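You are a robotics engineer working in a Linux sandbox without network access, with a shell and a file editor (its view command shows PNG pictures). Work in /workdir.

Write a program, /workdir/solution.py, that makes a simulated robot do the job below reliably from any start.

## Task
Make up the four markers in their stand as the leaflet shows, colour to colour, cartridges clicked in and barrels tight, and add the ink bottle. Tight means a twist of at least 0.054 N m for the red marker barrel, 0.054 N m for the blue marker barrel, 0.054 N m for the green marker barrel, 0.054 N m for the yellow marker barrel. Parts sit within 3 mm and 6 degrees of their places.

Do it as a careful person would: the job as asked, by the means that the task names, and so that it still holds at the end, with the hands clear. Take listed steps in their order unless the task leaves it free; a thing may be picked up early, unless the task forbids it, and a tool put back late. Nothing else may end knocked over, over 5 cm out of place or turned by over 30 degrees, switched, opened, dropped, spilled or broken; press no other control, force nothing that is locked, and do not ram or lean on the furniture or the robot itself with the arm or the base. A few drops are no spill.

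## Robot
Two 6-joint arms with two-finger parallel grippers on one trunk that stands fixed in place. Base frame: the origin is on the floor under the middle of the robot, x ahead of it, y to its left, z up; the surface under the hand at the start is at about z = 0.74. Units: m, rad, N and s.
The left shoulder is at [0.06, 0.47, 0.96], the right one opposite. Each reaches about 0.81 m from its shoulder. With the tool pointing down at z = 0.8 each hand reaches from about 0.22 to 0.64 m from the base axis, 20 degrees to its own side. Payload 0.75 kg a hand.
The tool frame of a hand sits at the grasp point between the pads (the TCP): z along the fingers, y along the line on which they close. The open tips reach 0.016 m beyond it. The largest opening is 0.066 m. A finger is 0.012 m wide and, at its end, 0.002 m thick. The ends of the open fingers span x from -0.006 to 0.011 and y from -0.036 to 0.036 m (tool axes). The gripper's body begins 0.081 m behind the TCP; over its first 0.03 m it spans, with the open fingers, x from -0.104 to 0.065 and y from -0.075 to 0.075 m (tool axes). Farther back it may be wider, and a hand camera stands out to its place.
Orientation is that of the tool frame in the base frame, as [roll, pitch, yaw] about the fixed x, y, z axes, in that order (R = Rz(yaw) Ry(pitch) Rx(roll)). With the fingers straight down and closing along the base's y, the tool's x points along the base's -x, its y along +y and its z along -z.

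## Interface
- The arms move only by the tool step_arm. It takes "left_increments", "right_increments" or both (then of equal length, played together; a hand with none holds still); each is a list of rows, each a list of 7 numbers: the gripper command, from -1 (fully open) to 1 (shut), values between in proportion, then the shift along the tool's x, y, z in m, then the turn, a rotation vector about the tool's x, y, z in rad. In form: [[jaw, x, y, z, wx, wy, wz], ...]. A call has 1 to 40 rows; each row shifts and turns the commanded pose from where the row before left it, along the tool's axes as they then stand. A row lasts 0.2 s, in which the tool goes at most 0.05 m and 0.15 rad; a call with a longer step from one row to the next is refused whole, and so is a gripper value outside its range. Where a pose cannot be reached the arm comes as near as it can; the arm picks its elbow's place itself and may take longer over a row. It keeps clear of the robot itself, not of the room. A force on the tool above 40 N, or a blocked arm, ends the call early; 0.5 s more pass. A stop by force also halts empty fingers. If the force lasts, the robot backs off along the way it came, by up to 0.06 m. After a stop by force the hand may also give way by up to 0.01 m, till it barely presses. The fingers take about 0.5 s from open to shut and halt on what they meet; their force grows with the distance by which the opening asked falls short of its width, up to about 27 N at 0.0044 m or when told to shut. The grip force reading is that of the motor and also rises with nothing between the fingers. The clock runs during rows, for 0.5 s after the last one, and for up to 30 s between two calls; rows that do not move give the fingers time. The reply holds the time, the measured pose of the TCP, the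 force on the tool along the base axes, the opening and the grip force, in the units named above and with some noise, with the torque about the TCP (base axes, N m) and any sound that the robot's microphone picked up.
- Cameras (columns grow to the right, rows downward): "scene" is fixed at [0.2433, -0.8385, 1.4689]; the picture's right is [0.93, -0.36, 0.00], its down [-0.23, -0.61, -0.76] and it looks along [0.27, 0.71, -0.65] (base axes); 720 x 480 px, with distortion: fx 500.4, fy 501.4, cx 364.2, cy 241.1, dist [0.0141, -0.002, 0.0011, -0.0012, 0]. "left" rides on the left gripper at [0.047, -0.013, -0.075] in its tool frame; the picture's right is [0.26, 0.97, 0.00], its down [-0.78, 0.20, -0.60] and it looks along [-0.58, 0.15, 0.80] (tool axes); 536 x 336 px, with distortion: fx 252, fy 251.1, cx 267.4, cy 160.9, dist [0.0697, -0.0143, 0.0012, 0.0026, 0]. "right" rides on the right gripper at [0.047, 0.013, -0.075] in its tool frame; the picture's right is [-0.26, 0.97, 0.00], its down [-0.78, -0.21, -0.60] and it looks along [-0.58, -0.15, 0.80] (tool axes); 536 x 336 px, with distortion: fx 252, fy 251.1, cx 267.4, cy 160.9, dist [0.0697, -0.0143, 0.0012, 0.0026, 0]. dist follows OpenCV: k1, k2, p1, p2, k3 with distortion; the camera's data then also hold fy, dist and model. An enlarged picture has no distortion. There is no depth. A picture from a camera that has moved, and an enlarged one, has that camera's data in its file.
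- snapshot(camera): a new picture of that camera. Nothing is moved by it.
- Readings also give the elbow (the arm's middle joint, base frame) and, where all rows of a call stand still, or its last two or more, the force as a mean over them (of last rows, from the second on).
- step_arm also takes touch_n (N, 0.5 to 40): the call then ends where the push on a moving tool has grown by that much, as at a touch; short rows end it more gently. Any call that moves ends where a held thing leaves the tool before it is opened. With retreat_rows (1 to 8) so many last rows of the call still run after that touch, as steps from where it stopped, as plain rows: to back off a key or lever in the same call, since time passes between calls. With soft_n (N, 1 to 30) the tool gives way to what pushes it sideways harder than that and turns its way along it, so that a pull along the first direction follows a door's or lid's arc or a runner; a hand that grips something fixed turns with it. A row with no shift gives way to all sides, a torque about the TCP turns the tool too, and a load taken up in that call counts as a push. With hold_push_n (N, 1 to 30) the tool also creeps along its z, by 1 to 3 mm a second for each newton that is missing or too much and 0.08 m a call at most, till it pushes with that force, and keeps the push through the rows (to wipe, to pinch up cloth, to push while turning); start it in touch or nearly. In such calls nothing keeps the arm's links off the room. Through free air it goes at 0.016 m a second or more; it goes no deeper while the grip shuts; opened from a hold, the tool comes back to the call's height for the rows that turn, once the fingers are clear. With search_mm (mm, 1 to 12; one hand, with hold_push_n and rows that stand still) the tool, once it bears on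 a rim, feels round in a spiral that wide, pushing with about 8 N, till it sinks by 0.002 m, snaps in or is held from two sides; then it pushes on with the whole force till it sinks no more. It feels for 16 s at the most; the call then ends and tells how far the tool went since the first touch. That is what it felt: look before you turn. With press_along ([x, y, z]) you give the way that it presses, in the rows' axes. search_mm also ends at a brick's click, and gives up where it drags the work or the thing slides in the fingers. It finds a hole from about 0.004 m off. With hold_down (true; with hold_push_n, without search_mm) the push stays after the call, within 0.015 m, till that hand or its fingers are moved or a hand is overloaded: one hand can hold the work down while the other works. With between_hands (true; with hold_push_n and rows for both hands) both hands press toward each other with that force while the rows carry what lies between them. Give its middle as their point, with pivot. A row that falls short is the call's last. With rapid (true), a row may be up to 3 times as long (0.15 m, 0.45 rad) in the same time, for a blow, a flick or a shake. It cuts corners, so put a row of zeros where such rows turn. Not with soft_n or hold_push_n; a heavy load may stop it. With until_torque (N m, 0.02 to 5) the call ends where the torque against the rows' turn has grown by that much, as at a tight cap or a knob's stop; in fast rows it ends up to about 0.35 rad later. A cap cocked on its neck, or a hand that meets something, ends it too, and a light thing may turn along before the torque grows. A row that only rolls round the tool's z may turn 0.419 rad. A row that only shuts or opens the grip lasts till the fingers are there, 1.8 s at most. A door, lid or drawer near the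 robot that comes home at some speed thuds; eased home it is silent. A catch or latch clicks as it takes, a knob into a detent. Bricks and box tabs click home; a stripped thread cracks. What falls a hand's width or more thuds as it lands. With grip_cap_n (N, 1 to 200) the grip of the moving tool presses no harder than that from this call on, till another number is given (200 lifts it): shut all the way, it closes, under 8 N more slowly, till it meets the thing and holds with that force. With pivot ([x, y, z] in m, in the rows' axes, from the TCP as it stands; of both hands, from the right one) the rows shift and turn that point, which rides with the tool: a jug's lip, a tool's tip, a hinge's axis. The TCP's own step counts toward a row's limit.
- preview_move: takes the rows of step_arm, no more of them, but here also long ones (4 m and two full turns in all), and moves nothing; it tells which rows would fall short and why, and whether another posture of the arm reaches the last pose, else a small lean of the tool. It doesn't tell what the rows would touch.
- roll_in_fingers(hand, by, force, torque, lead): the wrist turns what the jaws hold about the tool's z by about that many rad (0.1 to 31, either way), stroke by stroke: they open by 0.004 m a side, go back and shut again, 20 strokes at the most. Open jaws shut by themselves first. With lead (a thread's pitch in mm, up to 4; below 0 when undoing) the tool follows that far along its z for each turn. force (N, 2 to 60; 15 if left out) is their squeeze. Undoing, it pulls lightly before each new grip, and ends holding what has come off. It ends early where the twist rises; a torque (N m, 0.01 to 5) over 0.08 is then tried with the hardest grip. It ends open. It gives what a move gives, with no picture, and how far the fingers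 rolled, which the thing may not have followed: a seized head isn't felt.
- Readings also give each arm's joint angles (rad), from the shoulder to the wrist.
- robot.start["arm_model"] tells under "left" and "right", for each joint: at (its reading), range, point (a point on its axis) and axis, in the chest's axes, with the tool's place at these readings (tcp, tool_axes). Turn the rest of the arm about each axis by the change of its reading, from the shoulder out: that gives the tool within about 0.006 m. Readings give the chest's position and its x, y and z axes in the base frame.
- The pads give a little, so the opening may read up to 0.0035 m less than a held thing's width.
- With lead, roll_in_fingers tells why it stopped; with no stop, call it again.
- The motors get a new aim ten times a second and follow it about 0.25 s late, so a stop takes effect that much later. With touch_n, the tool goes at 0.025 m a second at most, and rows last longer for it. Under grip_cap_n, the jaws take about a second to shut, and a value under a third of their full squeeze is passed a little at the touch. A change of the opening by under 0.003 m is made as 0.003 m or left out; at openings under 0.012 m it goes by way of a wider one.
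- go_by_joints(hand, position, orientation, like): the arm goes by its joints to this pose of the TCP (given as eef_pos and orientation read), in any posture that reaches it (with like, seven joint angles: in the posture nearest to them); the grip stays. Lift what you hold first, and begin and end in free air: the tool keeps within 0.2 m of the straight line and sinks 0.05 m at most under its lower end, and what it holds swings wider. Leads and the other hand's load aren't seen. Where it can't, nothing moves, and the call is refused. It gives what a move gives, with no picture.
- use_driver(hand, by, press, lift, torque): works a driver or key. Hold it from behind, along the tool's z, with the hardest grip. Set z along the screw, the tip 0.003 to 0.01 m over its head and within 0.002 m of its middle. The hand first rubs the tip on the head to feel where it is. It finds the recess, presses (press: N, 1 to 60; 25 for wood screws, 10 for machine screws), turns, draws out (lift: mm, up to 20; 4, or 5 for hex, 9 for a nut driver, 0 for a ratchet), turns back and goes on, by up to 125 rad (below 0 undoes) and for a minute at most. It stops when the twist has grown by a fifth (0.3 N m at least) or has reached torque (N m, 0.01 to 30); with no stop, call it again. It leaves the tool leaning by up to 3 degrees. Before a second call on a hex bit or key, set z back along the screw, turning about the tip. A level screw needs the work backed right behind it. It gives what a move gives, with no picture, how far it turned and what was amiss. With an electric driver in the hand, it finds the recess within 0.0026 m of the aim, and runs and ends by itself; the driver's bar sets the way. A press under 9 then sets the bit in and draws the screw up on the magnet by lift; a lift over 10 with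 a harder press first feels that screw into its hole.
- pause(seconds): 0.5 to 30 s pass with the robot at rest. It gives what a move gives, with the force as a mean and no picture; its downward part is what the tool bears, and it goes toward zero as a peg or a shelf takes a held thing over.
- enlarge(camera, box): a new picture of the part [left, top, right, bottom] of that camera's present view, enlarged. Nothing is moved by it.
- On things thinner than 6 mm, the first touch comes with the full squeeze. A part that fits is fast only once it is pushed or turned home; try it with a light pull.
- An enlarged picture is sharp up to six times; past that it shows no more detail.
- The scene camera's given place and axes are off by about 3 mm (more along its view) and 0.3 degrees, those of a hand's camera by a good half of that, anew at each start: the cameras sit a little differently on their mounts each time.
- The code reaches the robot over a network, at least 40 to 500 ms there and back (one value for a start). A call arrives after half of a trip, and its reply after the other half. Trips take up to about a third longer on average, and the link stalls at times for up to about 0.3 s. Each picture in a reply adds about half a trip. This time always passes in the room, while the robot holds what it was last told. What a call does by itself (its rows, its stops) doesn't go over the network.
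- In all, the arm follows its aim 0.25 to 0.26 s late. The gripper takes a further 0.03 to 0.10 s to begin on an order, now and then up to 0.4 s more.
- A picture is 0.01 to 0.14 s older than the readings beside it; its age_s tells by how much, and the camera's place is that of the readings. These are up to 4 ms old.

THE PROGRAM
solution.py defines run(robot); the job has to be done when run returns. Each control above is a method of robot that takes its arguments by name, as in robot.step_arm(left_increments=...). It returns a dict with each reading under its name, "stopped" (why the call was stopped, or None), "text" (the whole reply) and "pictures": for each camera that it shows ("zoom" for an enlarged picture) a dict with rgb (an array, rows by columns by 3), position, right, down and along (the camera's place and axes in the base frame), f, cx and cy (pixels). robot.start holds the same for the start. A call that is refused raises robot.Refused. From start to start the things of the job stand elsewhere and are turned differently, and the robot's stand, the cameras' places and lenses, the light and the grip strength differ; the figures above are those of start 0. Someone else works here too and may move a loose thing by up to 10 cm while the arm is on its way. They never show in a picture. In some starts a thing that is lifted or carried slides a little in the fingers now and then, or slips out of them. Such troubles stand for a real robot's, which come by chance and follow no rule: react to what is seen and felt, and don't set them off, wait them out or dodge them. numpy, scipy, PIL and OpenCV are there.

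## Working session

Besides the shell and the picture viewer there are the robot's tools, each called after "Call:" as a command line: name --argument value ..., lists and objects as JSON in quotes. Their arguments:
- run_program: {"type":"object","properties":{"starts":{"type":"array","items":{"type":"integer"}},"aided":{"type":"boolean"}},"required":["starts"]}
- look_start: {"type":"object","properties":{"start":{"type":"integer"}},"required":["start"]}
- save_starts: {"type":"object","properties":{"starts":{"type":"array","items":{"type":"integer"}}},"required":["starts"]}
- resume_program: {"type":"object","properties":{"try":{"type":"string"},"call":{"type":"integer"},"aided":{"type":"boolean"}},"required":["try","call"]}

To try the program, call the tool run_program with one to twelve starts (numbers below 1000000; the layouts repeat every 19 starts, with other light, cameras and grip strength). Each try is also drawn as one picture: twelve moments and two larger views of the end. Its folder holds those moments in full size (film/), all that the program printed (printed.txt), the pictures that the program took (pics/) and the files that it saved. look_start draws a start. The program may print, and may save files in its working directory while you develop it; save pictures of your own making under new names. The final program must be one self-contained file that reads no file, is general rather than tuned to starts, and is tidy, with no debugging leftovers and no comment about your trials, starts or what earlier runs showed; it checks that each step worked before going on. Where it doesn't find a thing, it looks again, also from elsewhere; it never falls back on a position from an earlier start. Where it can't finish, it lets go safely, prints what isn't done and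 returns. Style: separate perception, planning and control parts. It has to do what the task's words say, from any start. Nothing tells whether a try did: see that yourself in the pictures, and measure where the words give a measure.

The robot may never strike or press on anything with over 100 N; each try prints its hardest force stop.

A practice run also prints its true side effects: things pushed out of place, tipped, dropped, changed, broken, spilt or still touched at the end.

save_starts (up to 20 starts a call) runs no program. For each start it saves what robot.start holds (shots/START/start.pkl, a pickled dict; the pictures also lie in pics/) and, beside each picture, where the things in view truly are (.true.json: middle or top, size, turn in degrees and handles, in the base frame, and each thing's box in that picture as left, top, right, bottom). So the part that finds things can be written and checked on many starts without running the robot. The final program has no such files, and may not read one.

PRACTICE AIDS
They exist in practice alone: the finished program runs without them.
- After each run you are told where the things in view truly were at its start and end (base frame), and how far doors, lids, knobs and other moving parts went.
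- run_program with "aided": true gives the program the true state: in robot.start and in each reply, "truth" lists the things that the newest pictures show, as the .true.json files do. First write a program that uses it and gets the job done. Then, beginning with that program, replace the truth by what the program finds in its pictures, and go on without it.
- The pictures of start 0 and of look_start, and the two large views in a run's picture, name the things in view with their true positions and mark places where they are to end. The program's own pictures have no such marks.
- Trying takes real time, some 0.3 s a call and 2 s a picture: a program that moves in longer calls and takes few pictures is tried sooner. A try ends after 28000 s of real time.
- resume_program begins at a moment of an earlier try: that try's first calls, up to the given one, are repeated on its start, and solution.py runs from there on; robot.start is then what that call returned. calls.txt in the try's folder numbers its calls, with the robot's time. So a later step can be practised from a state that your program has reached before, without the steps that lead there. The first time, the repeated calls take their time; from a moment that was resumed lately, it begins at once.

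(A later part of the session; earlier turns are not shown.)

```bash
cd /workdir; cat src/f_shove.py
```

```text
# ======================================================================
# Planning: sliding the stand. Points on the table are complex numbers; a place is a middle and a heading.
# ======================================================================

STAND_GYRATION = 0.124   # the lever at which the stand turns as readily as it slides
FINGERTIP = np.array([0.003, 0.0, TIP_Z])
STROKE_STEP, STROKE_STEPS = 0.0125, 14
HOLE_LEAN = 0.36   # fingers that lean more ride up out of a hole


def planar(points):
    points = np.asarray(points)
    return points[..., 0] + 1j * points[..., 1]


def spatial(point, height=0.0):
    return np.array([point.real, point.imag, height])


def on_stand(middles, headings, points):
    return np.asarray(middles)[..., None] + np.exp(1j * np.asarray(headings))[..., None] * points


def outside(points, half):
    return np.maximum(np.abs(points.real) - half[0], np.abs(points.imag) - half[1])


def corners(half):
    return np.array([a * half[0] + 1j * b * half[1] for a in (-1, 1) for b in (-1, 1)])


def travel(before, after):
    """How far the stand's parts go between two poses, on the whole."""
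    change = place_of(inv(before) @ after)
    return math.hypot(norm(change[:2]), STAND_GYRATION * change[2])


def crowding(scene, middles, headings):
    """How far the stand at each of many places intrudes on the other things, or strays from the safe part of the table."""
    own = on_stand(middles, headings, corners(STAND_HALF))
    terms = [own.real.max(-1) - scene.back, scene.front + 0.06 - middles.real, BODY_FRONT + 0.02 - own.real.min(-1)]
    for board in scene.boards.values():
        middle, turn = planar(board[:3, 3]), planar(board[:3, 0])
        terms.append(0.004 - outside((own - middle) / turn, BOARD_HALF).min(-1))
        local = (middle + turn * corners(BOARD_HALF) - middles[..., None]) * np.exp(-1j * headings)[..., None]
        terms.append(0.004 - outside(local, STAND_HALF).min(-1))
    for part in scene.things():
        if not part.in_stand and not scene.on_board(part.middle):
            local = (planar(part.middle) - middles) * np.exp(-1j * headings)
            terms.append(part.shape.length / 2 + 0.01 - outside(local, STAND_HALF))
    return np.maximum(np.max(terms, 0), 0.0)


def within_reach(scene, parts, reaches):
    """A measure of how far places are from having some parts' seats over the table and within each (arm, distance)."""
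    def shortfall(middles, headings):
        sockets = on_stand(middles, headings, np.array([scene.socket(part) for part in parts]))
        terms = [np.abs(sockets - planar(kin.shoulder)).max(-1) - reach for kin, reach in reaches]
        return np.max(terms + [max(scene.front, BODY_FRONT + 0.09) - sockets.real.min(-1)], 0)
    return shortfall


def near_to(stand):
    """A measure of how far places are from being about a given one."""
    def shortfall(middles, headings):
        turn = wrap(headings - heading(stand[:3, 0]))
        return np.maximum(np.abs(middles - planar(stand[:3, 3])) - 0.035, 0.1 * (np.abs(turn) - 0.35))
    return shortfall


def contacts(scene):
    """The ways to slide the stand: a point of it, a direction, a wall's inward normal (0 in a hole) and a cost."""
    holes = {"bottle": (RECESS_X, 0.0), "red": (SOCKET_X["red"], 0.5)}
    ways = [(x, np.exp(1j * angle), 0, cost) for name, (x, cost) in holes.items() if name not in scene.filled()
            for angle in np.arange(24) * math.pi / 12]
    walls = [(x - normal * STAND_HALF[1], normal) for normal in (1j, -1j) for x in np.linspace(-0.11, 0.11, 7)]
    walls += [(1j * y - normal * STAND_HALF[0], normal) for normal in (1, -1) for y in (-0.02, 0.0, 0.02)]
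    ways += [(point, normal * np.exp(1j * angle), normal, 0.2) for point, normal in walls for angle in (-0.35, 0.0, 0.35)]
    return [np.array(column) for column in zip(*ways)]


def balks(scene, kin, tips, ways):
    """Whether an arm has already failed to slide the stand from about such places in about such directions."""
    return sum(((ways * np.conj(way)).real > 0.9) & (np.abs(tips - tip) < 0.1)
               for other, tip, way in scene.failed_strokes if other is kin) > 0


def slide(scene, arms, middles, headings):
    """Places and costs after every step of every straight stroke from each of some places (step, place, stroke)."""
    points, directions, normals, costs = contacts(scene)
    way = on_stand(0j, headings, directions)
    tip = on_stand(middles, headings, points)
    middles, headings = middles[:, None], headings[:, None]
    allowed, worst, trail = crowding(scene, middles, headings), np.zeros(way.shape), []
    awkward = np.array([np.zeros(way.shape) + 99 * balks(scene, kin, tip, way) for kin in arms])
    for step in range(STROKE_STEPS):
        across = 1j * points * np.exp(1j * headings)
        force = way - across * (across.conj() * way).real / (STAND_GYRATION ** 2 + np.abs(points) ** 2)
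        slipping = (force * (normals * np.exp(1j * headings)).conj()).real < 0.88 * np.abs(force * normals)
        middles = middles + STROKE_STEP * force
        headings = headings + STROKE_STEP * (across.conj() * force).real / STAND_GYRATION ** 2
        worst = np.maximum(worst, 100 * (crowding(scene, middles, headings) - allowed) + 99 * slipping)
        for k, kin in enumerate(arms):
            for at in (tip + way * STROKE_STEP * (step + 1), tip - way * 0.02 * np.abs(normals)):
                out = at - planar(kin.shoulder)
                lean = np.maximum(np.abs(out) - 0.575, 0) / 0.2
                overhang = lean * np.maximum(-(way.conj() * out).real / np.abs(out), 0)
                beyond = (lean > np.where(normals, 0.75, HOLE_LEAN)) | (overhang > 0.45) | (at.real < BODY_FRONT + 0.025)
                awkward[k] = np.maximum(awkward[k], overhang + 0.5 * lean + 99 * beyond)
        trail.append((middles, headings, 1 + costs + 0.03 * step + worst + awkward.min(0)))
    return [np.array(column) for column in zip(*trail)]


class Stroke:
    """A straight run of the shut fingers, in a hole of the stand or against its side."""

    def __init__(self, scene, contact, steps, middle, heading_after):
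        point, direction, normal, _ = (column[contact] for column in contacts(scene))
        self.way = scene.stand[:3, :3] @ spatial(direction)
        self.in_hole, self.stand = normal == 0, stand_pose([middle.real, middle.imag, heading_after])
        play, depth = (-0.005, 0.02) if not self.in_hole else (0.012, 0.010) if point == RECESS_X else (0.0, 0.006)
        at = apply(scene.stand, spatial(point, -depth))
        self.start = at if self.in_hole else at - 0.022 * (scene.stand[:3, :3] @ spatial(normal))
        self.stations = [at + self.way * play, at + self.way * (play + steps * STROKE_STEP)]
        self.kin = self.R = None

    def tools(self, R):
        return [pose(R, point) @ pose(p=-FINGERTIP) for point in (self.start, *self.stations)]

    def has_room(self, scene, R):
        points, before, room = hand_points(0.0), scene.stand, True
        for stand, T in zip((before, before, self.stand), self.tools(R)):
            scene.put_stand(stand)
            room = (room and scene.clearance(apply(T, points), ["stand", "floor"], 0.009) > 0.008
                    and scene.clearance(apply(T, points[points[:, 2] < -0.03]), (), 0.009) > 0.008)
        scene.put_stand(before)
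        return room

    def choose_hand(self, scene, arms):
        """Find the arm and the orientation that suit the stroke best. Returns whether there are any."""
        options = []
        for lean, azimuth, spin in itertools.product(np.radians([0, 10, 20, 30, 40, 50]), np.arange(12) * math.pi / 6,
                                                     np.arange(8) * math.pi / 4):
            R = pointing(azimuth, lean, spin)
            overhang = -R[:, 2] @ self.way + 0.1 * (1 - R[:, 0] @ self.way)
            if overhang > 0.55 or (self.in_hole and lean > HOLE_LEAN) or (azimuth and not lean) or not self.has_room(scene, R):
                continue
            first, _, last = self.tools(R)
            for kin in (kin for kin in arms if not balks(scene, kin, planar(self.stations[0]), planar(self.way))):
                joints = [kin.inverse(T, 0.05) for T in (raised(first, 0.06), first, last, raised(last, 0.06))]
                if all(q is not None for q in joints) and np.ptp(joints, axis=0).max() < 0.9:
                    ease = min(0.2, *(kin.leeway(q) for q in joints))
                    options.append((3 * ease - 2 * max(overhang, 0) - 0.3 * lean - 0.1 * abs(joints[1][5]), kin, R))
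        if options:
            _, self.kin, self.R = best_of(options)
        return bool(options)


def next_stroke(scene, arms, shortfall):
    """The first stroke of the cheapest run of strokes that does away with a shortfall, or None."""
    middles, headings = planar(scene.stand[None, :3, 3]), np.array([heading(scene.stand[:3, 0])])
    idle, spent, firsts = 100 * (shortfall(middles, headings)[0] + 0.015), np.zeros(1), None
    for depth in range(4):
        middles, headings, costs = slide(scene, arms, middles, headings)
        spent = (costs + spent[:, None]).ravel()
        if depth == 0:
            openings, best = (middles[:, 0], headings[:, 0]), np.full(spent.shape, math.inf)
        firsts = np.arange(len(spent)) if depth == 0 else np.broadcast_to(firsts[:, None], costs.shape).ravel()
        middles, headings = middles.ravel(), headings.ravel()
        total = spent + 100 * np.maximum(shortfall(middles, headings) + 0.015, 0) + 100 * crowding(scene, middles, headings)
        total += 40 * np.maximum(BODY_FRONT + 0.1 - on_stand(middles, headings, corners(STAND_HALF)).real.min(-1), 0)
        np.minimum.at(best, firsts, total)
        order = np.argsort(total)[:6000]
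        cells = np.round(np.column_stack([middles.real, middles.imag, 0.12 * headings])[order] / 0.02)
        beam = order[np.sort(np.unique(cells, axis=0, return_index=True)[1])[:60]]
        middles, headings, spent, firsts = middles[beam], headings[beam], spent[beam], firsts[beam]
    for first in np.argsort(best)[:25]:
        step, contact = np.unravel_index(first, openings[0].shape)
        stroke = Stroke(scene, contact, step + 1, openings[0][step, contact], openings[1][step, contact])
        if best[first] < idle + 4 and stroke.choose_hand(scene, arms):
            return stroke
    return None
```

```bash
cd /workdir; cat src/h_hand.py
```

```text
# ======================================================================
# Control: an arm at work in the scene, looking, taking and putting
# ======================================================================

GENTLE_GRIP, FULL_GRIP = 5, 200
SUNK = {NIB: 0.031, CARTRIDGE: 0.010, BARREL: 0.0, BOTTLE: 0.013}   # the height up to which a seated part is hidden
# How far over its seat, beside it and aslant a part may appear: once it is fitted, and when it has only been put in.
FITTED = (0.003, 0.0035, 0.08)
PUT_IN = {NIB: FITTED, CARTRIDGE: (0.004, 0.006, 0.15), BARREL: (0.014, 0.008, 0.2), BOTTLE: FITTED}
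PROBES = np.vstack([np.zeros((2, 3)), 0.001 * ring(3), 0.0015 * ring(3, math.pi / 3)])   # where to try for a hole
SCREWING_PAD = np.array([0.0012, 0.0, 0.013])   # nearly on the wrist's axis, yet well within the pads
WRIST_SWEEP = 2.7
TIGHT, TIGHT_ENOUGH = 0.22, 0.17   # N m at the wrist's motor, which also has up to 0.11 N m of friction to overcome


class Hand:
    """An arm with its camera in the scene. `held` is the part in its fingers, `grasp` that part's pose in the tool."""

    def __init__(self, arm, scene):
        self.arm, self.kin, self.scene = arm, arm.kin, scene
        self.side = float(np.sign(arm.kin.shoulder[1]))
        self.held = self.grasp = self.partner = None
        self.fumbles = 0   # setbacks with the present grasp

    # ---- getting about

    def points(self):
        points = hand_points(self.arm.opening)
        return points if self.held is None else np.vstack([points, apply(self.grasp, self.held.shape.hull())])

    def go(self, goal):
        """Go through free air to a tool pose or to joint angles."""
        q = self.kin.inverse(goal) if goal.ndim == 2 else goal
        others = arm_points(self.partner.kin, self.partner.arm.joints, self.partner.points())
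        stations = None if q is None else route(self.kin, self.scene, self.arm.joints, q, self.points(), others)
        if stations is None:
            raise Trouble(f"no free way for the {self.arm.name} arm")
        self.arm.swing(*stations)

    def rest_joints(self):
        return self.kin.inverse(pose(pointing(0.0), [0.3, self.side * 0.55, 1.0]))

    def parked(self):
        return effort(self.rest_joints(), self.arm.joints) < 0.25

    def park(self):
        if not self.parked():
            self.go(self.rest_joints())

    def withdraw(self, distance):
        self.arm.glide(backed(self.arm.tool, distance), 0.01)

    def retreat(self):
        """Get into free air from wherever the hand is: empty fingers back off, a held part is lifted."""
        arm = self.arm
        self.still_holds()
        arm.relax()
        if not self.held and arm.jaw == 1 and arm.opening > 0.004:
            self.let_go()
        for distance in (0.06, 0.04, 0.02):
            goal = raised(arm.tool, distance) if self.held else backed(arm.tool, distance)
            if self.kin.inverse(goal) is not None:
                arm.glide(goal, 0.008)
                return

    # ---- looking

    def best_lookout(self, poses, points):
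        """Of some tool poses, the free one that shows the most of some points; earlier ones win a tie."""
        hand, scores = self.points(), []
        for rank, T in enumerate(poses):
            free = self.kin.inverse(T, 0.03) is not None and self.scene.clearance(apply(T, hand)) > 0.012
            scores.append(in_sight(self.arm.blank_view(T), points) - 0.01 * rank if free else -math.inf)
        if max(scores) < 0:
            raise Trouble("no free place to look from")
        return poses[int(np.argmax(scores))]

    def look_at(self, target, distance=0.28, unlike=(), slant=0.0):
        """A picture of a place from the handiest viewpoint at about a slant that isn't near any in `unlike`."""
        if not self.held and self.arm.jaw > -1:
            self.arm.grip(FULL_OPENING)
        options = viewpoints(self.kin, self.arm.mount, self.scene, target, [distance, 1.3 * distance], self.points())
        if not options:
            return None
        here = self.arm.joints

        def cost(q):
            eye = (self.kin.forward(q) @ self.arm.mount)[:3, 3]
            likeness_of_views = sum(max(0.0, 1 - norm(eye - view.frame[:3, 3]) / 0.15) for view in unlike)
            off_slant = abs(angle_between(eye - target, EZ) - slant)
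            return effort(q, here) + 8 * norm(eye - target) + 3 * likeness_of_views + 3 * off_slant

        self.go(min(options, key=cost))
        view = self.arm.look()
        return hiding(view, [(self.held.shape, view.tool @ self.grasp)]) if self.held else view

    def sightings(self, count=7):
        """See the stand from very different postures; the same pictures show the camera's seat and its white."""
        arm, views = self.arm, []
        options = viewpoints(self.kin, arm.mount, self.scene, self.scene.stand[:3, 3], (0.23, 0.3, 0.38), self.points())
        for q in varied_tour(options, arm.joints, count) if options else []:
            self.go(q)
            views.append(arm.look())
        if views:
            arm.mount, arm.white = camera_mount(views, arm.given_mount), np.median([view.white for view in views], 0)
        for view in views:
            arm.corrected(view).white = arm.white
            dbg("calib", view, None, None)
        return views, [Sighting(self.kin, view, fit) for view in views for fit in [find_stand(view)] if fit]

    def stand_in(self, view, slack=0.004, if_shown=False):
        """The stand's exact pose in a picture, where it has to be about where it was; the scene learns of it."""
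        scene = self.scene
        things = [(part.shape, part.T) for part in scene.things() if part.in_stand]
        things += [(self.held.shape, view.tool @ self.grasp)] if self.held else []
        reach = slack * view.focal[0] / norm(view.frame[:3, 3] - scene.stand[:3, 3])
        fit = fit_outline([hiding(view, things)], lambda eye: stand_outline(eye, scene.filled()), scene.stand,
                          [slack, slack, 0.002, 0.008, 0.008, 5 * slack], (2 * reach + 4, reach + 3, 4, 3, 2))
        dbg("stand", view, fit, scene.stand)
        if if_shown and fit.tried < 40:
            return scene.stand
        if fit.support < 0.55 or fit.count < 15:
            raise Trouble("the stand isn't where it was")
        scene.put_stand(fit.T)
        return fit.T

    def view_stand(self, tool):
        """See the stand from a little above and behind a tool pose, with the hand turned much as it is there."""
        ahead = unit((tool @ self.arm.mount)[:3, 2] * [1, 1, 0])
        poses = [pose(rot(np.cross(EZ, ahead) * dip) @ tool[:3, :3], tool[:3, 3] + EZ * up - ahead * back)
                 for dip in (0.0, 0.3, 0.6) for up in (0.03, 0.05, 0.015) for back in (0.0, 0.04, 0.08, 0.12)]
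        marks = apply(self.scene.stand, [[x, y, 0] for x in np.linspace(-0.12, 0.12, 7) for y in (-0.035, 0.0, 0.035)])
        best = self.best_lookout(poses, marks)
        if in_sight(self.arm.blank_view(best), marks) > 0.15:
            self.go(best)
            view = self.arm.look()
        else:
            view = self.look_at(self.scene.stand[:3, 3], 0.24)
        if view is None:
            raise Trouble("no free place to look from")
        self.stand_in(view, 0.006)
        return view

    def still_holds(self):
        """Whether a part is between the fingers; one that has slipped out is to be looked for under them."""
        if self.held and self.arm.opening < 0.004:
            self.held.last_seen, self.held = apply(self.arm.tool, PAD), None
        return self.held is not None

    def check_held(self):
        """See how the held part sits in the fingers."""
        part, arm = self.held, self.arm
        if not self.still_holds():
            raise Trouble(f"the {part.name} isn't in the fingers")
        view = arm.look(apply(arm.tool @ self.grasp, part.shape.hull(0.01)), 4.0)
        fit = find_held(view, part.shape, part.colour, self.grasp)
        dbg("held", view, fit, view.tool @ self.grasp, part)
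        grasp = inv(view.tool) @ fit.T
        if fit.support > 0.55:
            self.grasp = grasp
        elif fit.support < 0.25 or norm(grasp[:3, 3] - self.grasp[:3, 3]) > 0.003:
            raise Trouble(f"the {part.name} isn't held as it should be")

    def inspect(self, part, tool):
        """Look closely at a loose part and its neighbours, with the hand turned as it will take it.

        Returns whether the part is about as it was thought to be.
        """
        arm, scene = self.arm, self.scene
        around = apply(part.T, part.shape.hull(0.008))
        offsets = [(x, 0.0, -back) for back in (0.06, 0.09, 0.13) for x in (0.02, 0.0, 0.04)]
        self.go(self.best_lookout([tool @ shift(*offset) for offset in offsets], around))
        view = arm.look(apply(part.T, part.shape.hull(0.03)), 3.0)
        fits = [refit_part(view, part.shape, part.colour, part.T, (0.005, 0.003, 0.08), 0.005)]
        if fits[0].support < 0.85:
            fits += find_parts(view, part.shape, part.colour, scene.floor, lambda point: norm(point - part.middle) < 0.1)
        fit = max(fits, key=lambda fit: fit.support * fit.count ** 0.25)
        dbg("inspect", view, fit, part.T, part)
        if fit.support < 0.6:
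            part.lose()
            raise Trouble(f"the {part.name} isn't where it was")
        as_thought = all(norm(apply(fit.T, end) - apply(part.T, end)) < 0.018 for end in (0 * EZ, part.shape.length * EZ))
        scene.rest(part, fit.T, close=as_thought)
        for other in scene.things():
            if other is not part and not other.in_stand and norm(other.middle - part.middle) < 0.08:
                fit = fit_part([view], other.shape, other.colour, other.T, (0.004, 0.001, 0.02), 0.005)
                if fit.support > 0.6 and fit.count > 20:
                    scene.rest(other, fit.T)
        scene.add_collars(find_collars(view, scene.on_board))
        return as_thought

    # ---- taking and letting go

    def take(self, part, pick):
        """Close in along the fingers, pinch the part and lift it."""
        arm, tool = self.arm, pick.tool
        arm.grip(pick.opening)
        self.go(backed(tool, 0.04))
        arm.glide(backed(tool, 0.02), 0.01)
        arm.settle(backed(tool, 0.02), PAD)
        sheathed = part.shape is CARTRIDGE and part.upright
        if sheathed:   # come to it from below, so that no joint has to reverse while it is drawn out of its collar
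            arm.glide(raised(tool, -0.005), 0.006)
            arm.glide(tool, 0.006)
            arm.settle(tool, PAD, 0.001, 0.004, 0.04, free=False)
        else:
            arm.glide(raised(tool, 0.007), 0.006)
            arm.lower(tool, PAD)
        gap = arm.gap_to(tool, PAD)[:3]
        dbg("take", arm, tool)
        if norm(gap) > (0.006 if sheathed else 0.004):
            raise Trouble(f"the fingers didn't get to the {part.name}")
        arm.grip(0.0, 2, grip_cap_n=GENTLE_GRIP if pick.leave is not None else FULL_GRIP)
        dbg("shut", arm, tool)
        self.held, self.grasp, self.fumbles = part, inv(arm.tool) @ part.T, 0
        if part.upright and part.shape in (CARTRIDGE, BARREL) and self.scene.on_board(part.middle):
            self.scene.add_collars([pose(p=part.T[:3, 3])])   # its collar or peg stays behind
        part.lose()
        up = raised(arm.tool, GRIPS[part.shape][3])
        arm.glide(up, 0.006)
        dbg("lifted", arm, up)

    def receive(self):
        """Take over the part that the other hand holds."""
        giver, arm, part = self.partner, self.arm, self.partner.held
        for _ in range(3):   # the part may shift in the fingers on the way
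            given = giver.grasp
            way = best_handover(giver.kin, self.kin, self.scene, part, given)
            if way is None:
                raise Trouble(f"the {part.name} can't be handed over as it is held")
            giver.go(way[1])
            giver.check_held()
            change = untwist(inv(given) @ giver.grasp)
            if norm(change[:3]) < 0.003 and norm(change[3:]) < 0.14:
                break
        T, grasp = giver.arm.tool @ giver.grasp, way[2]
        arm.grip(2 * part.shape.radius + MEETING_SLACK)
        self.go(backed(T @ inv(grasp), 0.08))
        for back in (0.04, 0.022):
            arm.glide(backed(T @ inv(grasp), back), 0.01)
            view = arm.look(apply(T, part.shape.hull(0.008)), 4.0)
            view.hidden = np.maximum(view.hidden, finger_mask(view, giver.arm.tool, giver.arm.opening))
            fit = refit_part(view, part.shape, part.colour, T, (0.002, 0.002, 0.015), 0.004, (-1, 1))
            dbg("meet", view, fit, T, part)
            if fit.support > 0.5:
                T = fit.T
        tool = T @ inv(grasp)
        arm.settle(backed(tool, 0.02), PAD, vertical=0.0015)
        arm.glide(tool, 0.006)
        if norm(arm.settle(tool, PAD, 0.001, 0.001, 0.04, free=False)) < 0.004:
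            arm.grip(0.0, 2, grip_cap_n=FULL_GRIP)
        dbg("received", arm, tool)
        if not 0.004 < arm.opening < 2 * part.shape.radius + 0.004:
            raise Trouble(f"the {arm.name} hand didn't get hold of the {part.name}")
        self.held, self.grasp, self.fumbles = part, inv(arm.tool) @ T, 0
        giver.let_go()
        giver.withdraw(0.07)
        self.check_held()

    def put_down(self, T):
        """Leave the held part on the table or a board."""
        part, arm, tool = self.held, self.arm, raised(T, 0.0007) @ inv(self.grasp)
        self.go(raised(tool, 0.03))
        arm.glide(raised(tool, 0.008), 0.006)
        arm.lower(tool, PAD, 0.002, 0.009)
        left = arm.tool @ self.grasp
        self.let_go()
        self.scene.rest(part, left)
        self.withdraw(0.03)

    def let_go(self, slack=0.01):
        self.arm.grip(self.arm.opening + slack, 3)
        self.held = None

    # ---- sliding the stand

    def shove(self, stroke):
        arm, (start, touch, end) = self.arm, stroke.tools(stroke.R)
        arm.grip(0.0, grip_cap_n=GENTLE_GRIP)
        self.go(raised(start, 0.05))
        over = raised(start, STAND_TOP + 0.008 - stroke.start[2])
        arm.glide(over, 0.008)
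        arm.settle(over, FINGERTIP, 0.0015, turn=0.04)
        arm.glide(start, 0.005)
        dbg("down", arm, start)
        arm.drag(end, FINGERTIP, 4.0 if stroke.in_hole else 0.0)
        self.scene.put_stand(stroke.stand)
        free = pose(p=start[:3, 3] - touch[:3, 3]) @ arm.tool
        arm.glide(free, 0.008)
        arm.glide(raised(free, 0.06), 0.01)

    # ---- putting a part into the stand

    def approach_seat(self):
        """Bring the held part to over its seat. Returns its pose when seated, in the stand's frame."""
        part, scene = self.held, self.scene
        seating = best_seating(self.kin, scene, part, self.grasp)
        if seating is None:
            raise Trouble(f"the {part.name} can't be put in as it is held")
        place = inv(scene.stand) @ seating[1] @ self.grasp
        self.view_stand(raised(seating[1], HOVER[part.shape]))
        self.go(raised(scene.stand @ place, HOVER[part.shape] + RUN_UP) @ inv(self.grasp))
        return place

    def align(self, place):
        """See the held part, start downward and see the stand. Returns the tool's pose with the part seated."""
        self.check_held()
        height = (self.arm.tool @ self.grasp)[2, 3] - (self.scene.stand @ place)[2, 3]
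        self.arm.glide(raised(self.scene.stand @ place, height - RUN_UP) @ inv(self.grasp), 0.005)
        return self.stand_in(self.arm.look(), 0.003, if_shown=True) @ place @ inv(self.grasp)

    def probe(self, seated):
        """Steer the held part down toward a pose. Returns whether it got past the rim that it has to clear."""
        arm, shape = self.arm, self.held.shape
        foot = apply(self.grasp, EZ * (NIB_POINT if shape is NIB else 0.0))
        if -arm.gap_to(seated, foot)[2] > RIM[shape] + 0.02:
            arm.glide(raised(seated, RIM[shape] + 0.013), 0.005)
        past = arm.lower(raised(seated, PAST_RIM[shape]), foot, RIM[shape] - PAST_RIM[shape] - 0.002, 0.012)
        dbg("probe", arm, seated, foot)
        return "snap" in arm.link.heard or (past and norm(arm.gap_to(seated, foot)[:2]) < 0.006)

    def insert(self):
        """Put the held part into its seat, feeling for the way in, and let go of it."""
        part, arm, place = self.held, self.arm, self.approach_seat()
        arm.link.heard = ""
        for aside in PROBES:
            seated = self.align(place)
            if self.probe(pose(p=aside) @ seated) and self.still_holds():
                break
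            arm.glide(raised(seated, 0.018 - arm.gap_to(seated, PAD)[2]), 0.005)
        else:
            raise Trouble(f"the {part.name} didn't go in")
        if part.shape is BARREL:   # on to the nib's neck, from where turning takes it on; lifting would raise the nib too
            arm.glide(raised(seated, 0.022), 0.005)
            arm.lower(raised(seated, 0.005), self.grasp[:3, 3], 0.002, 0.009)
            dbg("neck", arm, seated, self.grasp[:3, 3])
        part.clicked = "snap" in arm.link.heard
        arm.relax()
        self.let_go()
        self.scene.put_in(part)
        self.withdraw(0.05)

    def fit_seated(self, part):
        """A part's pose at its seat, by an enlarged picture from where the hand is."""
        scene, shape, seat = self.scene, part.shape, self.scene.seat(part)
        view = self.arm.look(apply(seat, shape.hull(0.03)), 3.0)
        eye = view.frame[:3, 3]
        view = hiding(view, [(other.shape, other.T) for other in scene.things() if other.colour != part.colour
                             and other.in_stand and norm(other.T[:2, 3] - eye[:2]) < norm(seat[:2, 3] - eye[:2])])
        guesses = [raised(turned(seat, roll), up) for up in (0.0, 0.005, 0.011)
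                   for roll in np.radians([0, 30] if shape is NIB else [0])]
        guesses += [seat @ pose(rot(0.16 * way), EZ * 0.003) for way in ring(4) if shape is BOTTLE]
        fits = [fit_part([view], shape, part.colour, T, (0.0015, 0.003, 0.1), 0.004, (SUNK[shape] - T[2, 3] + seat[2, 3], 1.0))
                for T in guesses]
        fit = max(fits, key=lambda fit: fit.support - 0.1 * fit.rms)
        dbg("seat", view, fit, seat, part)
        return fit

    def check_seat(self, part, leeway, at_hand=True):
        """See, from more places if need be, that a part is in its seat. If it isn't, the scene learns so."""
        scene, views, sightings = self.scene, [], []
        for attempt in range(3 if at_hand else 4):
            if at_hand and attempt == 0:
                views.append(self.view_stand(raised(self.arm.tool, -0.02)))
            else:
                view = self.look_at(apply(scene.stand, [scene.socket(part) / 2, 0.0, 0.03]), 0.24, views, 0.9)
                if view is None:
                    break
                self.stand_in(view, 0.006)
                views.append(view)
            fit = self.fit_seated(part)
            if fit.support > 0.45 and fit.count >= 15:
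                sightings.append((fit.support * fit.count, fit.T, scene.misplacement(part, fit.T)))
                if fit.count >= 45 and np.all(sightings[-1][2] < leeway):
                    return
        if not sightings:
            part.lose()
            raise Trouble(f"the {part.name} doesn't show in its seat")
        _, seen, misplacement = best_of(sightings)
        if np.any(misplacement > leeway):
            part.done = False
            if np.any(misplacement > PUT_IN[part.shape]):
                part.T, part.in_stand = seen, False
            raise Trouble(f"the {part.name} isn't down in its seat")

    # ---- fastening a part that is in its seat

    def come_down_on(self, part, height, pad, wrist=None):
        """Bring the open fingers round the top of a seated part, along its axis. Returns the tool's pose there."""
        arm, scene, here = self.arm, self.scene, self.arm.joints
        options = picks(self.kin, scene, part, 0, height)
        if not options:
            raise Trouble(f"the {part.name} is out of reach")
        pick = max(options, key=lambda pick: pick.merit - effort(self.kin.inverse(pick.tool), here))
        spin = 0.0 if wrist is None else wrist - self.kin.sense * self.kin.inverse(pick.tool)[5]
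        place = inv(scene.stand) @ turned(pick.tool @ pose(p=PAD), spin) @ pose(p=-pad)
        arm.grip(pick.width + 0.012)
        self.view_stand(raised(scene.stand @ place, 0.02))
        tool = scene.stand @ place
        self.go(backed(tool, 0.04))
        arm.glide(backed(tool, 0.022), 0.008)
        arm.settle(backed(tool, 0.022), pad)
        arm.glide(tool, 0.006)
        arm.settle(tool, pad, free=False)
        dbg("above", arm, tool)
        return tool

    def close_on(self, part):
        self.arm.grip(0.0, 2, grip_cap_n=FULL_GRIP)
        if abs(self.arm.opening - 2 * part.shape.radius + 0.0012) > 0.003:
            raise Trouble(f"the fingers didn't close on the {part.name}")

    def click_in(self, part):
        """Press a cartridge into its nib, harder and harder, until it is heard to snap."""
        arm = self.arm
        tool = self.come_down_on(part, 0.054, PAD)
        self.close_on(part)
        arm.link.heard = ""
        for force in (6, 10, 14, 18, 22, 26):
            arm.push(-EZ * force, PAD, 3, 2)
            dbg(f"push {force}", arm, tool)
            if "snap" in arm.link.heard or arm.tool[2, 3] < tool[2, 3] - 0.012:
                break
        part.clicked = "snap" in arm.link.heard
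        arm.relax()
        self.let_go()
        self.withdraw(0.05)
        if not part.clicked:
            raise Trouble(f"the {part.name} didn't click")

    def tightened(self):
        """Twist on in small steps; whether what the fingers hold stands up to the full twist, or to all they can give."""
        felt = [0.0]
        for _ in range(14):
            self.arm.roll(0.012, 0.1, 3)
            felt.append(self.arm.twist_felt())
            dbg("twist", round(felt[-1], 3))
            if np.mean(felt[-2:]) > TIGHT:
                return True
        return np.mean(felt[-6:]) > TIGHT_ENOUGH

    def screw_on(self, part):
        """Turn a barrel stroke by stroke until it is tight."""
        arm, sense, total, tight = self.arm, self.kin.sense, 0.0, False
        tool = self.come_down_on(part, 0.068, SCREWING_PAD, -WRIST_SWEEP)
        for _ in range(8):
            self.close_on(part)
            arm.push(-EZ * 2.0, SCREWING_PAD)
            start = arm.joints[5]
            while not tight and sense * arm.joints[5] < WRIST_SWEEP - 0.2:
                ran = arm.roll(WRIST_SWEEP - sense * arm.joints[5], 0.1, until_torque=0.12)
                dbg("rolled", arm, tool);dbg("twist", round(arm.twist_felt(), 3))
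                tight = (not ran or arm.twist_felt() > 0.1) and self.tightened()
                if arm.opening < 0.012:
                    raise Trouble(f"the {part.name} slipped from the fingers")
            total += abs(arm.joints[5] - start)
            arm.relax()
            self.let_go()
            if tight:
                break
            arm.roll(-WRIST_SWEEP - sense * arm.joints[5], 0.14)
            arm.settle(tool, SCREWING_PAD, 0.001, turn=0.05, free=False)
        dbg("screwed", total, tight)
        self.withdraw(0.05)
        if not tight:
            raise Trouble(f"the {part.name} didn't get tight")
```

```bash
cd /workdir; cat src/g_control.py; cat exp/base3.py exp/g1.py exp/g2.py
```

```text
# ======================================================================
# Control: one arm, with its joints' friction and zero errors made up for
# ======================================================================

STIFFNESS = np.array([43.0, 265.0, 227.0, 10.0, 37.0, 10.0])   # N m per rad
JOINT_STEP = np.array([0.07, 0.07, 0.09, 0.14, 0.14, 0.14])    # rad per row in free air
STEERING = np.array([0.0002] * 3 + [0.006] * 3)   # how exactly small shifts (m) and turns (rad) are to be made,
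READINESS = np.array([0.02, 0.008, 0.008, 0.03, 0.03, 0.03])   # and how readily each joint is moved for them
STILL = [0.0] * 6


class Link:
    """The robot's controls, with the newest readings and the sounds heard kept at hand."""

    def __init__(self, robot):
        self.robot, self.state, self.heard, self.arms = robot, robot.start, "", []

    def call(self, control, **arguments):
        try:
            reply = getattr(self.robot, control)(**arguments)
        except self.robot.Refused as refusal:
            raise Trouble(f"{control} was refused ({refusal})") from refusal
        if "time_s" in reply:
            self.state = reply
        self.heard += str(reply.get("heard") or "")
        return reply


class Arm:
    """Moves one hand. All poses are true ones: the readings, corrected by the arm's calibration."""

    def __init__(self, link, name, kinematics):
        self.link, self.name, self.kin = link, name, kinematics
        self.lens = View(link.state["pictures"][name])
        self.given_mount = inv(self.read_pose()) @ self.lens.frame
        self.mount = self.given_mount
        self.white = None
        self.jaw = -1.0
        self.sense, self.free_excess = np.ones(6), np.zeros(6)
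        self.extra_lag = np.zeros((2, 6))   # beyond the usual friction, as learnt: moving backward, moving forward
        self.lose_aim()
        link.arms.append(self)

    # ---- readings

    def reading(self, key):
        return self.link.state[f"{self.name}_{key}"]

    def read_pose(self):
        return pose(Rotation.from_euler("xyz", self.reading("orientation")).as_matrix(), self.reading("eef_pos"))

    def read_joints(self, read=None):
        """The coarse joint readings, sharpened by the finer reading of the tool's pose."""
        q = np.array(self.reading("joint angles"), float)[[0, 1, 3, 4, 5, 6]]
        model, read = self.kin.nominal(q), self.read_pose() if read is None else read
        scale = np.array([1e4] * 3 + [2e3] * 3)
        gap = np.concatenate([read[:3, 3] - model[:3, 3], rotvec(read[:3, :3] @ model[:3, :3].T)]) * scale
        J = self.kin.jacobian(q, true=False) * scale[:, None]
        return q + np.linalg.solve(J.T @ J + np.eye(6) * 1e6, J.T @ gap)

    @property
    def joints(self):
        return self.read_joints()

    @property
    def tool(self):
        return self.kin.forward(self.joints)

    @property
    def opening(self):
        return float(self.reading("gripper_width"))

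    def blank_view(self, tool):
        """What the camera would take in with the tool at a pose."""
        view = copy.copy(self.lens)
        view.frame = tool @ self.mount
        view.hidden = finger_mask(view, tool, self.opening)
        return view

    def look(self, at=None, zoom=1.0):
        """A picture of the hand's camera, enlarged about the points `at` if they are given."""
        if at is None:
            picture = self.link.call("snapshot", camera=self.name)["pictures"][self.name]
        else:
            whole = self.blank_view(self.tool)
            pixels = whole.pixels(np.reshape(at, (-1, 3)))
            size = whole.size / np.clip(min(zoom, *(whole.size / (np.ptp(pixels, axis=0) + 1e-6))), 1.0, 6.0)
            corner = np.clip((pixels.min(0) + pixels.max(0) - size) / 2, 0, whole.size - size)
            box = [int(value) for value in (*corner, *(corner + size))]
            picture = self.link.call("enlarge", camera=self.name, box=box)["pictures"]["zoom"]
        view = View(picture)
        view.joints = self.read_joints(view.frame @ inv(self.given_mount))
        self.corrected(view)
        view.hidden = finger_mask(view, view.tool, self.opening)
        view.white = white_of(view) if self.white is None else self.white
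        return view

    def corrected(self, view):
        """Place a picture's camera by the arm's present calibration."""
        view.tool = self.kin.forward(view.joints)
        view.frame = view.tool @ self.mount
        return view

    # ---- joint motion

    def friction(self, q):
        """Middle and half width of the band by which each joint's aim leads its reading."""
        load, (backward, forward) = self.kin.shoulder_load(q), self.extra_lag
        middle = np.array([0, -1 - 2.7 * load, -7.5, 0, 0, 0]) / 1000 + (forward + backward) / 2
        half = np.array([2.0, 10 + 1.4 * abs(load), 7.5, 3.2, 4.0, 3.0]) / 1000 + (forward - backward) / 2
        return middle, np.maximum(half, 0.001)

    def learn_friction(self, moved):
        """Correct the friction of the joints that have just moved freely by the lag that they show."""
        q = self.joints
        miss = self.aim - q - self.lead(q, self.sense)
        if self.aim_known and q[2] - self.kin.crank > 0.7 and np.abs(miss).max() < 0.025:
            self.extra_lag[(self.sense > 0).astype(int), np.arange(6)] += 0.2 * np.clip(miss, -0.008, 0.008) * moved

    def lead(self, q, sense):
        middle, half = self.friction(q)
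        return middle + half * sense

    def excess(self):
        """By how much each joint lags behind its aim beyond what its friction explains."""
        middle, half = self.friction(self.joints)
        lag = self.aim - self.joints - middle
        return lag - np.clip(lag, -half, half)

    def astray(self):
        """Whether a hand in free air is so far from its aim that the robot must have another one."""
        miss = self.kin.jacobian(self.joints) @ self.excess()
        return norm(miss[:3]) > 0.012 or norm(miss[3:]) > 0.05

    def strained(self):
        """Whether the joints lag more than they last did in free air, as when the hand bears on something."""
        return bool(np.any(np.abs(self.excess() - self.free_excess) > [0.015, 0.009, 0.009, 0.025, 0.02, 0.03]))

    def send(self, aims, rest=1, **options):
        """Play joint aims as rows, then rest. Returns whether the rows ran to their end."""
        rows, last, planned = [], self.kin.nominal(self.aim), self.aim
        for aim in aims:
            step = untwist(inv(last) @ self.kin.nominal(aim))
            change = np.abs(aim - planned)
            parts = int(max(norm(step[:3]) / 0.046, norm(step[3:]) / 0.142, change.max() / 0.142)) + 1
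            for k in range(1, parts + 1):
                following = self.kin.nominal(planned + (aim - planned) * k / parts)
                rows.append(untwist(inv(last) @ following).tolist())
                last = following
            planned = aim
        rows = [[self.jaw] + row for row in rows + [STILL] * rest]
        for first in range(0, len(rows), 40):
            reply = self.link.call("step_arm", **{f"{self.name}_increments": rows[first:first + 40]}, **options)
            if reply["stopped"] or "out of reach" in reply["text"]:
                for arm in self.link.arms:
                    arm.lose_aim()
                return False
        self.aim = planned
        return True

    def lose_aim(self):
        """After a stop the commanded pose is only known to lie near the measured one."""
        self.aim, self.aim_known = self.read_joints(), False

    def reset_aim(self):
        """In free air, set the commanded pose to a known one where the hand stands."""
        self.sense = np.zeros(6)
        aim = self.read_joints() + self.lead(self.joints, self.sense)
        T = self.kin.nominal(aim)
        self.link.call("go_by_joints", hand=self.name, position=T[:3, 3].tolist(), like=np.insert(aim, 2, 0).tolist(),
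                       orientation=Rotation.from_matrix(T[:3, :3]).as_euler("xyz").tolist())
        self.aim, self.aim_known = aim, True

    def follow(self, path, rest=1, **options):
        """Run through joint angles, each joint's aim leading by its friction."""
        start, sense = self.joints, self.sense
        offset = self.aim - self.read_joints() - self.lead(start, sense)
        aims, anchor, run = [], start, np.zeros(6)
        for q in path:
            step = np.where(np.abs(q - anchor) > 0.0005, q - anchor, 0.0)
            run = np.where(step * sense < 0, 0.0, run) + np.abs(step)
            sense, anchor = np.where(step, np.sign(step), sense), anchor + step
            if self.aim_known:
                offset = offset * np.where((sense != self.sense) | (np.abs(q - start) > 0.03), 0.0, 1.0)
            aims.append(q + self.lead(q, sense) + offset)
        self.sense = sense
        ran = self.send(aims, rest, **options)
        dbg("follow", self, run)
        self.learn_friction(run > 0.02)
        return ran

    def swing(self, *stations):
        """Go through free air by straight lines in the joints' angles."""
        if not self.aim_known or self.astray():
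            self.reset_aim()
        path = [self.joints]
        for q in stations:
            here, count = path[-1], int(np.abs((q - path[-1]) / JOINT_STEP).max()) + 1
            path += [here + (q - here) * k / count for k in range(1, count + 1)]
        if not self.follow(path[1:]):
            raise Trouble(f"the {self.name} arm was stopped on its way")
        if self.astray():
            dbg("astray", self)
            self.reset_aim()
            self.follow([stations[-1]])

    def glide(self, goal, step=0.02, **options):
        """Move the tool along a straight line."""
        return self.follow(self.kin.line(self.tool, goal, step), **options)

    def gap_to(self, goal, point):
        """The shift of a point of the tool and the turn that would bring the tool to a pose."""
        T = self.tool
        return np.concatenate([apply(goal, point) - apply(T, point), rotvec(goal[:3, :3] @ T[:3, :3].T)])

    def nudge(self, gap, point, tolerance):
        """Close a small gap with the joints that serve best. Returns the motion that this should give."""
        q = self.joints
        J = self.kin.jacobian(q, point)
        step = best_nudge(J / tolerance[:, None], gap / tolerance, self.sense, self.friction(q)[1])
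        sense = np.where(step, np.sign(step), self.sense)
        self.send([self.aim + step + 0.8 * (self.lead(q, sense) - self.lead(q, self.sense))])
        self.sense = sense
        return J @ step

    def settle(self, goal, point, sideways=0.0008, vertical=0.003, turn=0.02, tries=3, free=True):
        """Nudge a point of the tool until it is within some tolerances of its goal. Returns the shift that is left.

        Unless the hand is known to be `free`, it gives up on feeling something in its way.
        """
        for attempt in range(tries + 1):
            gap = self.gap_to(goal, point)
            there = norm(gap[:2]) < sideways and abs(gap[2]) < vertical and norm(gap[3:]) < turn
            if free:
                self.free_excess = self.excess()
            if there or attempt == tries or self.strained():
                return gap[:3]
            self.nudge(gap, point, np.array([sideways, sideways, vertical, turn, turn, turn]))

    def lower(self, goal, point, steer_above=0.0, firmness=0.006):
        """Let a point of the tool down in small steps, till it is at its goal or `firmness` short of its aim.

        Below a height over the goal it isn't steered any more, so that a hole can guide it. Returns whether it arrived.
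        """
        owed, gap = 0.0, self.gap_to(goal, point)
        play = np.eye(6)[1] * max(0.0, (self.joints + self.lead(self.joints, 1.0) - self.aim)[1] - 0.004)
        for _ in range(30):
            height = -gap[2]
            if height < 0.0008 or owed > firmness:
                break
            motion = gap * [0.6, 0.6, 0.0, 0.3, 0.3, 0.3] * (height > steer_above)
            motion[2] = -min(0.0012 if norm(motion[:2]) > 0.0007 and owed < 0.004 else 0.0025, height + 0.0005)
            J = self.kin.jacobian(self.joints, point) / STEERING[:, None]
            step, play = np.linalg.solve(J.T @ J + np.diag(READINESS ** -2), J.T @ (motion / STEERING)) + play, 0.0
            self.sense = np.where(np.abs(step) > 0.0005, np.sign(step), self.sense)
            self.send([self.aim + step])
            gap = self.gap_to(goal, point)
            owed = max(0.0, owed - motion[2] - height - gap[2])
            dbg("lower", self, goal, point)
        return -gap[2] < 0.0008

    def push(self, force, point, steps=4, rest=1):
        """Bear on what the tool touches at a point with a force, by aiming each joint beyond where it stands."""
        q = self.joints
        torque = self.kin.jacobian(q, point)[:3].T @ force
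        self.sense = np.where(np.abs(torque) > 0.002 * STIFFNESS, np.sign(torque), 0.0)
        goal = q + self.lead(q, self.sense) + torque / STIFFNESS
        return self.send([self.aim + (goal - self.aim) * (k + 1) / steps for k in range(steps)], rest)

    def drag(self, goal, point, press):
        """Take a point of the tool along a straight line against a drag, learning on the way what force that takes."""
        force, last, path = -EZ * press, self.joints, self.kin.line(self.tool, goal, 0.01)
        for q in path + path[-1:]:
            self.sense = np.where(np.abs(q - last) > 0.0005, np.sign(q - last), self.sense)
            J = self.kin.jacobian(q, point)[:3]
            aim, last = q + self.lead(q, self.sense) + J.T @ force / STIFFNESS, q
            if not self.send([(self.aim + aim) / 2, aim], 0) or norm(force) > 22:
                break
            gap = apply(self.kin.forward(q), point) - apply(self.tool, point)
            force[:2] += np.clip(0.6 * np.linalg.solve((J / STIFFNESS @ J.T)[:2, :2], gap[:2]), -4, 4)
        dbg("drag", self, goal);dbg("force", force)
        self.relax()
        self.aim_known = False

    def roll(self, angle, step, rest=1, **options):
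        """Turn the last joint alone, clockwise as seen along the fingers. Returns whether it went all the way."""
        aim, count = self.aim + np.eye(6)[5] * self.kin.sense * angle, int(abs(angle) / step) + 1
        self.sense[5] = np.sign(self.kin.sense * angle)
        return self.send([self.aim + (aim - self.aim) * (k + 1) / count for k in range(count)], rest, **options)

    def twist_felt(self):
        """The torque that the last joint's motor gives, clockwise as seen along the fingers."""
        return -float(np.array(self.reading("ft_torque")) @ self.read_pose()[:3, 2])

    def relax(self, steps=3):
        """Take the strain out of the joints, leaving the hand where it is."""
        return self.push(np.zeros(3), PAD, steps)

    def grip(self, opening, rest=1, **options):
        self.jaw = float(np.clip(1 - 2 * opening / FULL_OPENING, -1, 1))
        return self.send([], rest, **options)


def best_nudge(J, gap, sense, band):
    """The joint steps that close a gap best, given that each joint moved, and more so one reversed, lands unsurely."""
    best, lowest = np.zeros(6), math.inf
    for used in itertools.product((False, True), repeat=6):
        used = np.array(used)
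        if used.any():
            step = np.zeros(6)
            step[used] = np.linalg.solve(J[:, used].T @ J[:, used] + np.eye(used.sum()) * 400, J[:, used].T @ gap)
            unsure = used * (0.0015 + 0.2 * band * (step * sense < 0))
            cost = np.sum((J @ step - gap) ** 2) + np.sum((J * unsure) ** 2)
            if cost < lowest:
                best, lowest = step, cost
    return best

import pickle,time,traceback
np.set_printoptions(precision=4,suppress=True,linewidth=220)
_Link=Link
class Link(_Link):
    def __init__(s,robot): super().__init__(robot);s.truth={};s.n=0;s.nv=0;s.note(robot.start);K_[0]=s
    def note(s,r):
        for t in (r.get('truth') or []): s.truth[t['name']]=t
    def call(s,n,**k):
        s.n+=1;r=super().call(n,**k);s.note(r)
        for key in r:
            if not (key in USUAL or key.split('_',1)[-1] in USUAL or 'allow a turn' in key or 'it has an f' in key or 'it sank' in str(r[key])): log('   !',s.n,key,str(r[key])[:300])
        for line in r.get('text','').splitlines():
            if not line.startswith(('left_','right_','chest','left joints','right joints','picture','time_s','truth')) and line.split(':')[0] not in r and line.strip(): log('   ?',s.n,line[:300])
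        return r
USUAL={'eef_pos','orientation','force','ft_torque','gripper_width','gripper_force','joint angles','elbow','time_s','stopped','text','pictures','truth','chest position','chest axes','mean force','taken','stops so far'}
K_=[None];QUIET={'lower'};LOG=[None]
def log(*a):
    if LOG[0] is None: LOG[0]=open('log.txt','w')
    print(*a,file=LOG[0],flush=True)
def mm(T): return (untwist(T)*[1000,1000,1000,57.3,57.3,57.3]).round(1)
def keep(k,tag,v,**x):
    w=copy.copy(v);w.rgb=w.rgb.astype(np.uint8);w.maps={};w.hidden=None if w.hidden is None else w.hidden.astype(np.uint8)
    k.nv+=1;pickle.dump((tag,w.__dict__,x),open(f'view_{k.nv:03d}_{tag}.pkl','wb'))
def tru(k,n): t=k.truth.get(n);return t and (t['centre'],t['yaw'],t['tilt'])
def true_pose(t,K):
    c=np.array(t['centre'])
    if t['tilt']>45:
        z=-flat(np.radians(t['yaw']+90));x=np.cross(EZ,z);return pose(np.column_stack([x,np.cross(z,x),z]),c-z*K.length/2)
    return pose(rot(EZ*np.radians(t['yaw'])),c-EZ*K.length/2)
def rel(k,p):
    if p.name not in k.truth or 'marker stand' not in k.truth: return ''
    t=k.truth[p.name];s=k.truth['marker stand'];S=pose(rot(EZ*np.radians(s['yaw'])),np.array(s['centre'])+[0,0,.02])
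    return ((apply(inv(S),t['centre'])-[SOCKET_X.get(p.colour,RECESS_X),0,p.shape.length/2+SEAT_HEIGHT[p.shape]])*1000).round(1).tolist(),round(wrap(t['yaw']-s['yaw'],60),1),t['tilt']
def said(text): return ' | '.join(l for l in text.splitlines() if not l.startswith(('left_','right_','chest','left joints','right joints','picture','time_s','truth')))[:500]
def save(job,tag):
    k=job.link;r,s=k.robot,k.state;k.robot=k.state=None
    ids={id(x):n for n,x in dict(NIB=NIB,CARTRIDGE=CARTRIDGE,BARREL=BARREL,BOTTLE=BOTTLE,COLLAR=COLLAR).items()}
    class P(pickle.Pickler):
        def persistent_id(s,o):
            if isinstance(o,type) and o.__name__ in globals() and globals()[o.__name__] is o: return o.__name__
            return ids.get(id(o))
    P(open(f'state_{tag}.pkl','wb')).dump(job);k.robot,k.state=r,s;log('SAVED',tag,'call',k.n,k.state['time_s'])
def restore(robot,f):
    class U(pickle.Unpickler):
        def persistent_load(s,n): return globals()[n]
    job=U(open(f,'rb')).load();k=K_[0]=job.link;k.robot=robot;k.state=robot.start
    for h in job.hands: h.arm.aim_known=False;h.__dict__.setdefault('fumbles',0);h.arm.__dict__.setdefault('extra_lag',np.zeros((2,6)))
    return job
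JOB=[None]
def dbg(tag,a,b=None,c=None,part=None):
    k=K_[0];head=f'{k.n} {tag}'
    if tag in QUIET: return
    if tag=='follow':
        pickle.dump((k.n,a.name,a.joints,a.aim,a.sense,b,a.aim_known,a.kin.shoulder_load(a.joints),a.lead(a.joints,a.sense)),open('follow.pkl','ab'))
    elif isinstance(a,Arm):
        T=a.tool;log(' ',head,a.name[0],'' if b is None else (-a.gap_to(b,np.zeros(3) if c is None else c)[:3]*1000).round(1).tolist(),'lag',((a.aim-a.joints-a.friction(a.joints)[0])*1000).round().astype(int).tolist(),'w',a.opening)
    elif isinstance(a,View):
        keep(k,tag,a,T=b and b.T,kind=part and part.shape.kind,colour=part and part.colour,prior=c)
        if c is not None: log(' ',head,f'v{k.nv}',b and (mm(inv(c)@b.T).tolist(),round(b.support,2),b.count),(rel(k,part) if tag=='seat' else tru(k,part.name) or '') if part else (tru(k,'marker stand') or '', b and place_of(b.T)) if tag=='locate' else '')
    elif tag=='stock':
        t=k.truth.get(a.name);log(' ',head,a.name,round(b,2),a.middle.round(3),'up' if a.upright else 'lying',t and ((a.middle-t['centre'])*1000).round())
    elif tag=='pick': log(head,a.name,'L' if b.kin.shoulder[1]>0 else 'R','merit',round(b.merit,2),'tilt',round(math.degrees(angle_between(b.tool[:3,2],-EZ))),'open',round(b.opening*1000),'RESTAGE' if b.leave is not None else '',k.state['time_s'])
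    elif tag=='stroke':
        p=apply(inv(JOB[0].scene.stand),a.start);log(head,'L' if a.kin.shoulder[1]>0 else 'R',(('recess' if p[0]>0 else 'red') if a.in_hole else f'side {p.round(2)}'),(a.stations[1]-a.stations[0]).round(3),'lean',round(math.degrees(angle_between(a.R[:,2],-EZ))),'to',place_of(a.stand))
    elif tag=='done': log(head,a.name,rel(k,a),k.state['time_s'],'cpu',round(time.process_time()));save(JOB[0],a.name.replace(' ','_'))
    elif tag=='stage': pass
    elif tag=='trouble': log('TROUBLE',head,a,[f'{f.name}' for f in traceback.extract_tb(a.__traceback__)][1:]);print('   at call',k.n)
    else: log(' ',head,a,b if b is not None else '')
def run(robot):
    job=JOB[0]=Job(robot)
    if any(job.attempt(job.prepare) for _ in range(3)):
        save(job,'survey');job.assemble()
    job.finish()
    print('cpu',round(time.process_time()))
def run(robot):
    job=JOB[0]=restore(robot,'/workdir/runs/038_start9/state_survey.pkl');sc=job.scene
    for shape in (NIB,CARTRIDGE):
        for _ in range(14):
            if job.due(shape): job.attempt(job.advance,job.due(shape))
    print('left:',[p.name for p in sc.parts.values() if not p.done],round(time.process_time()))
```

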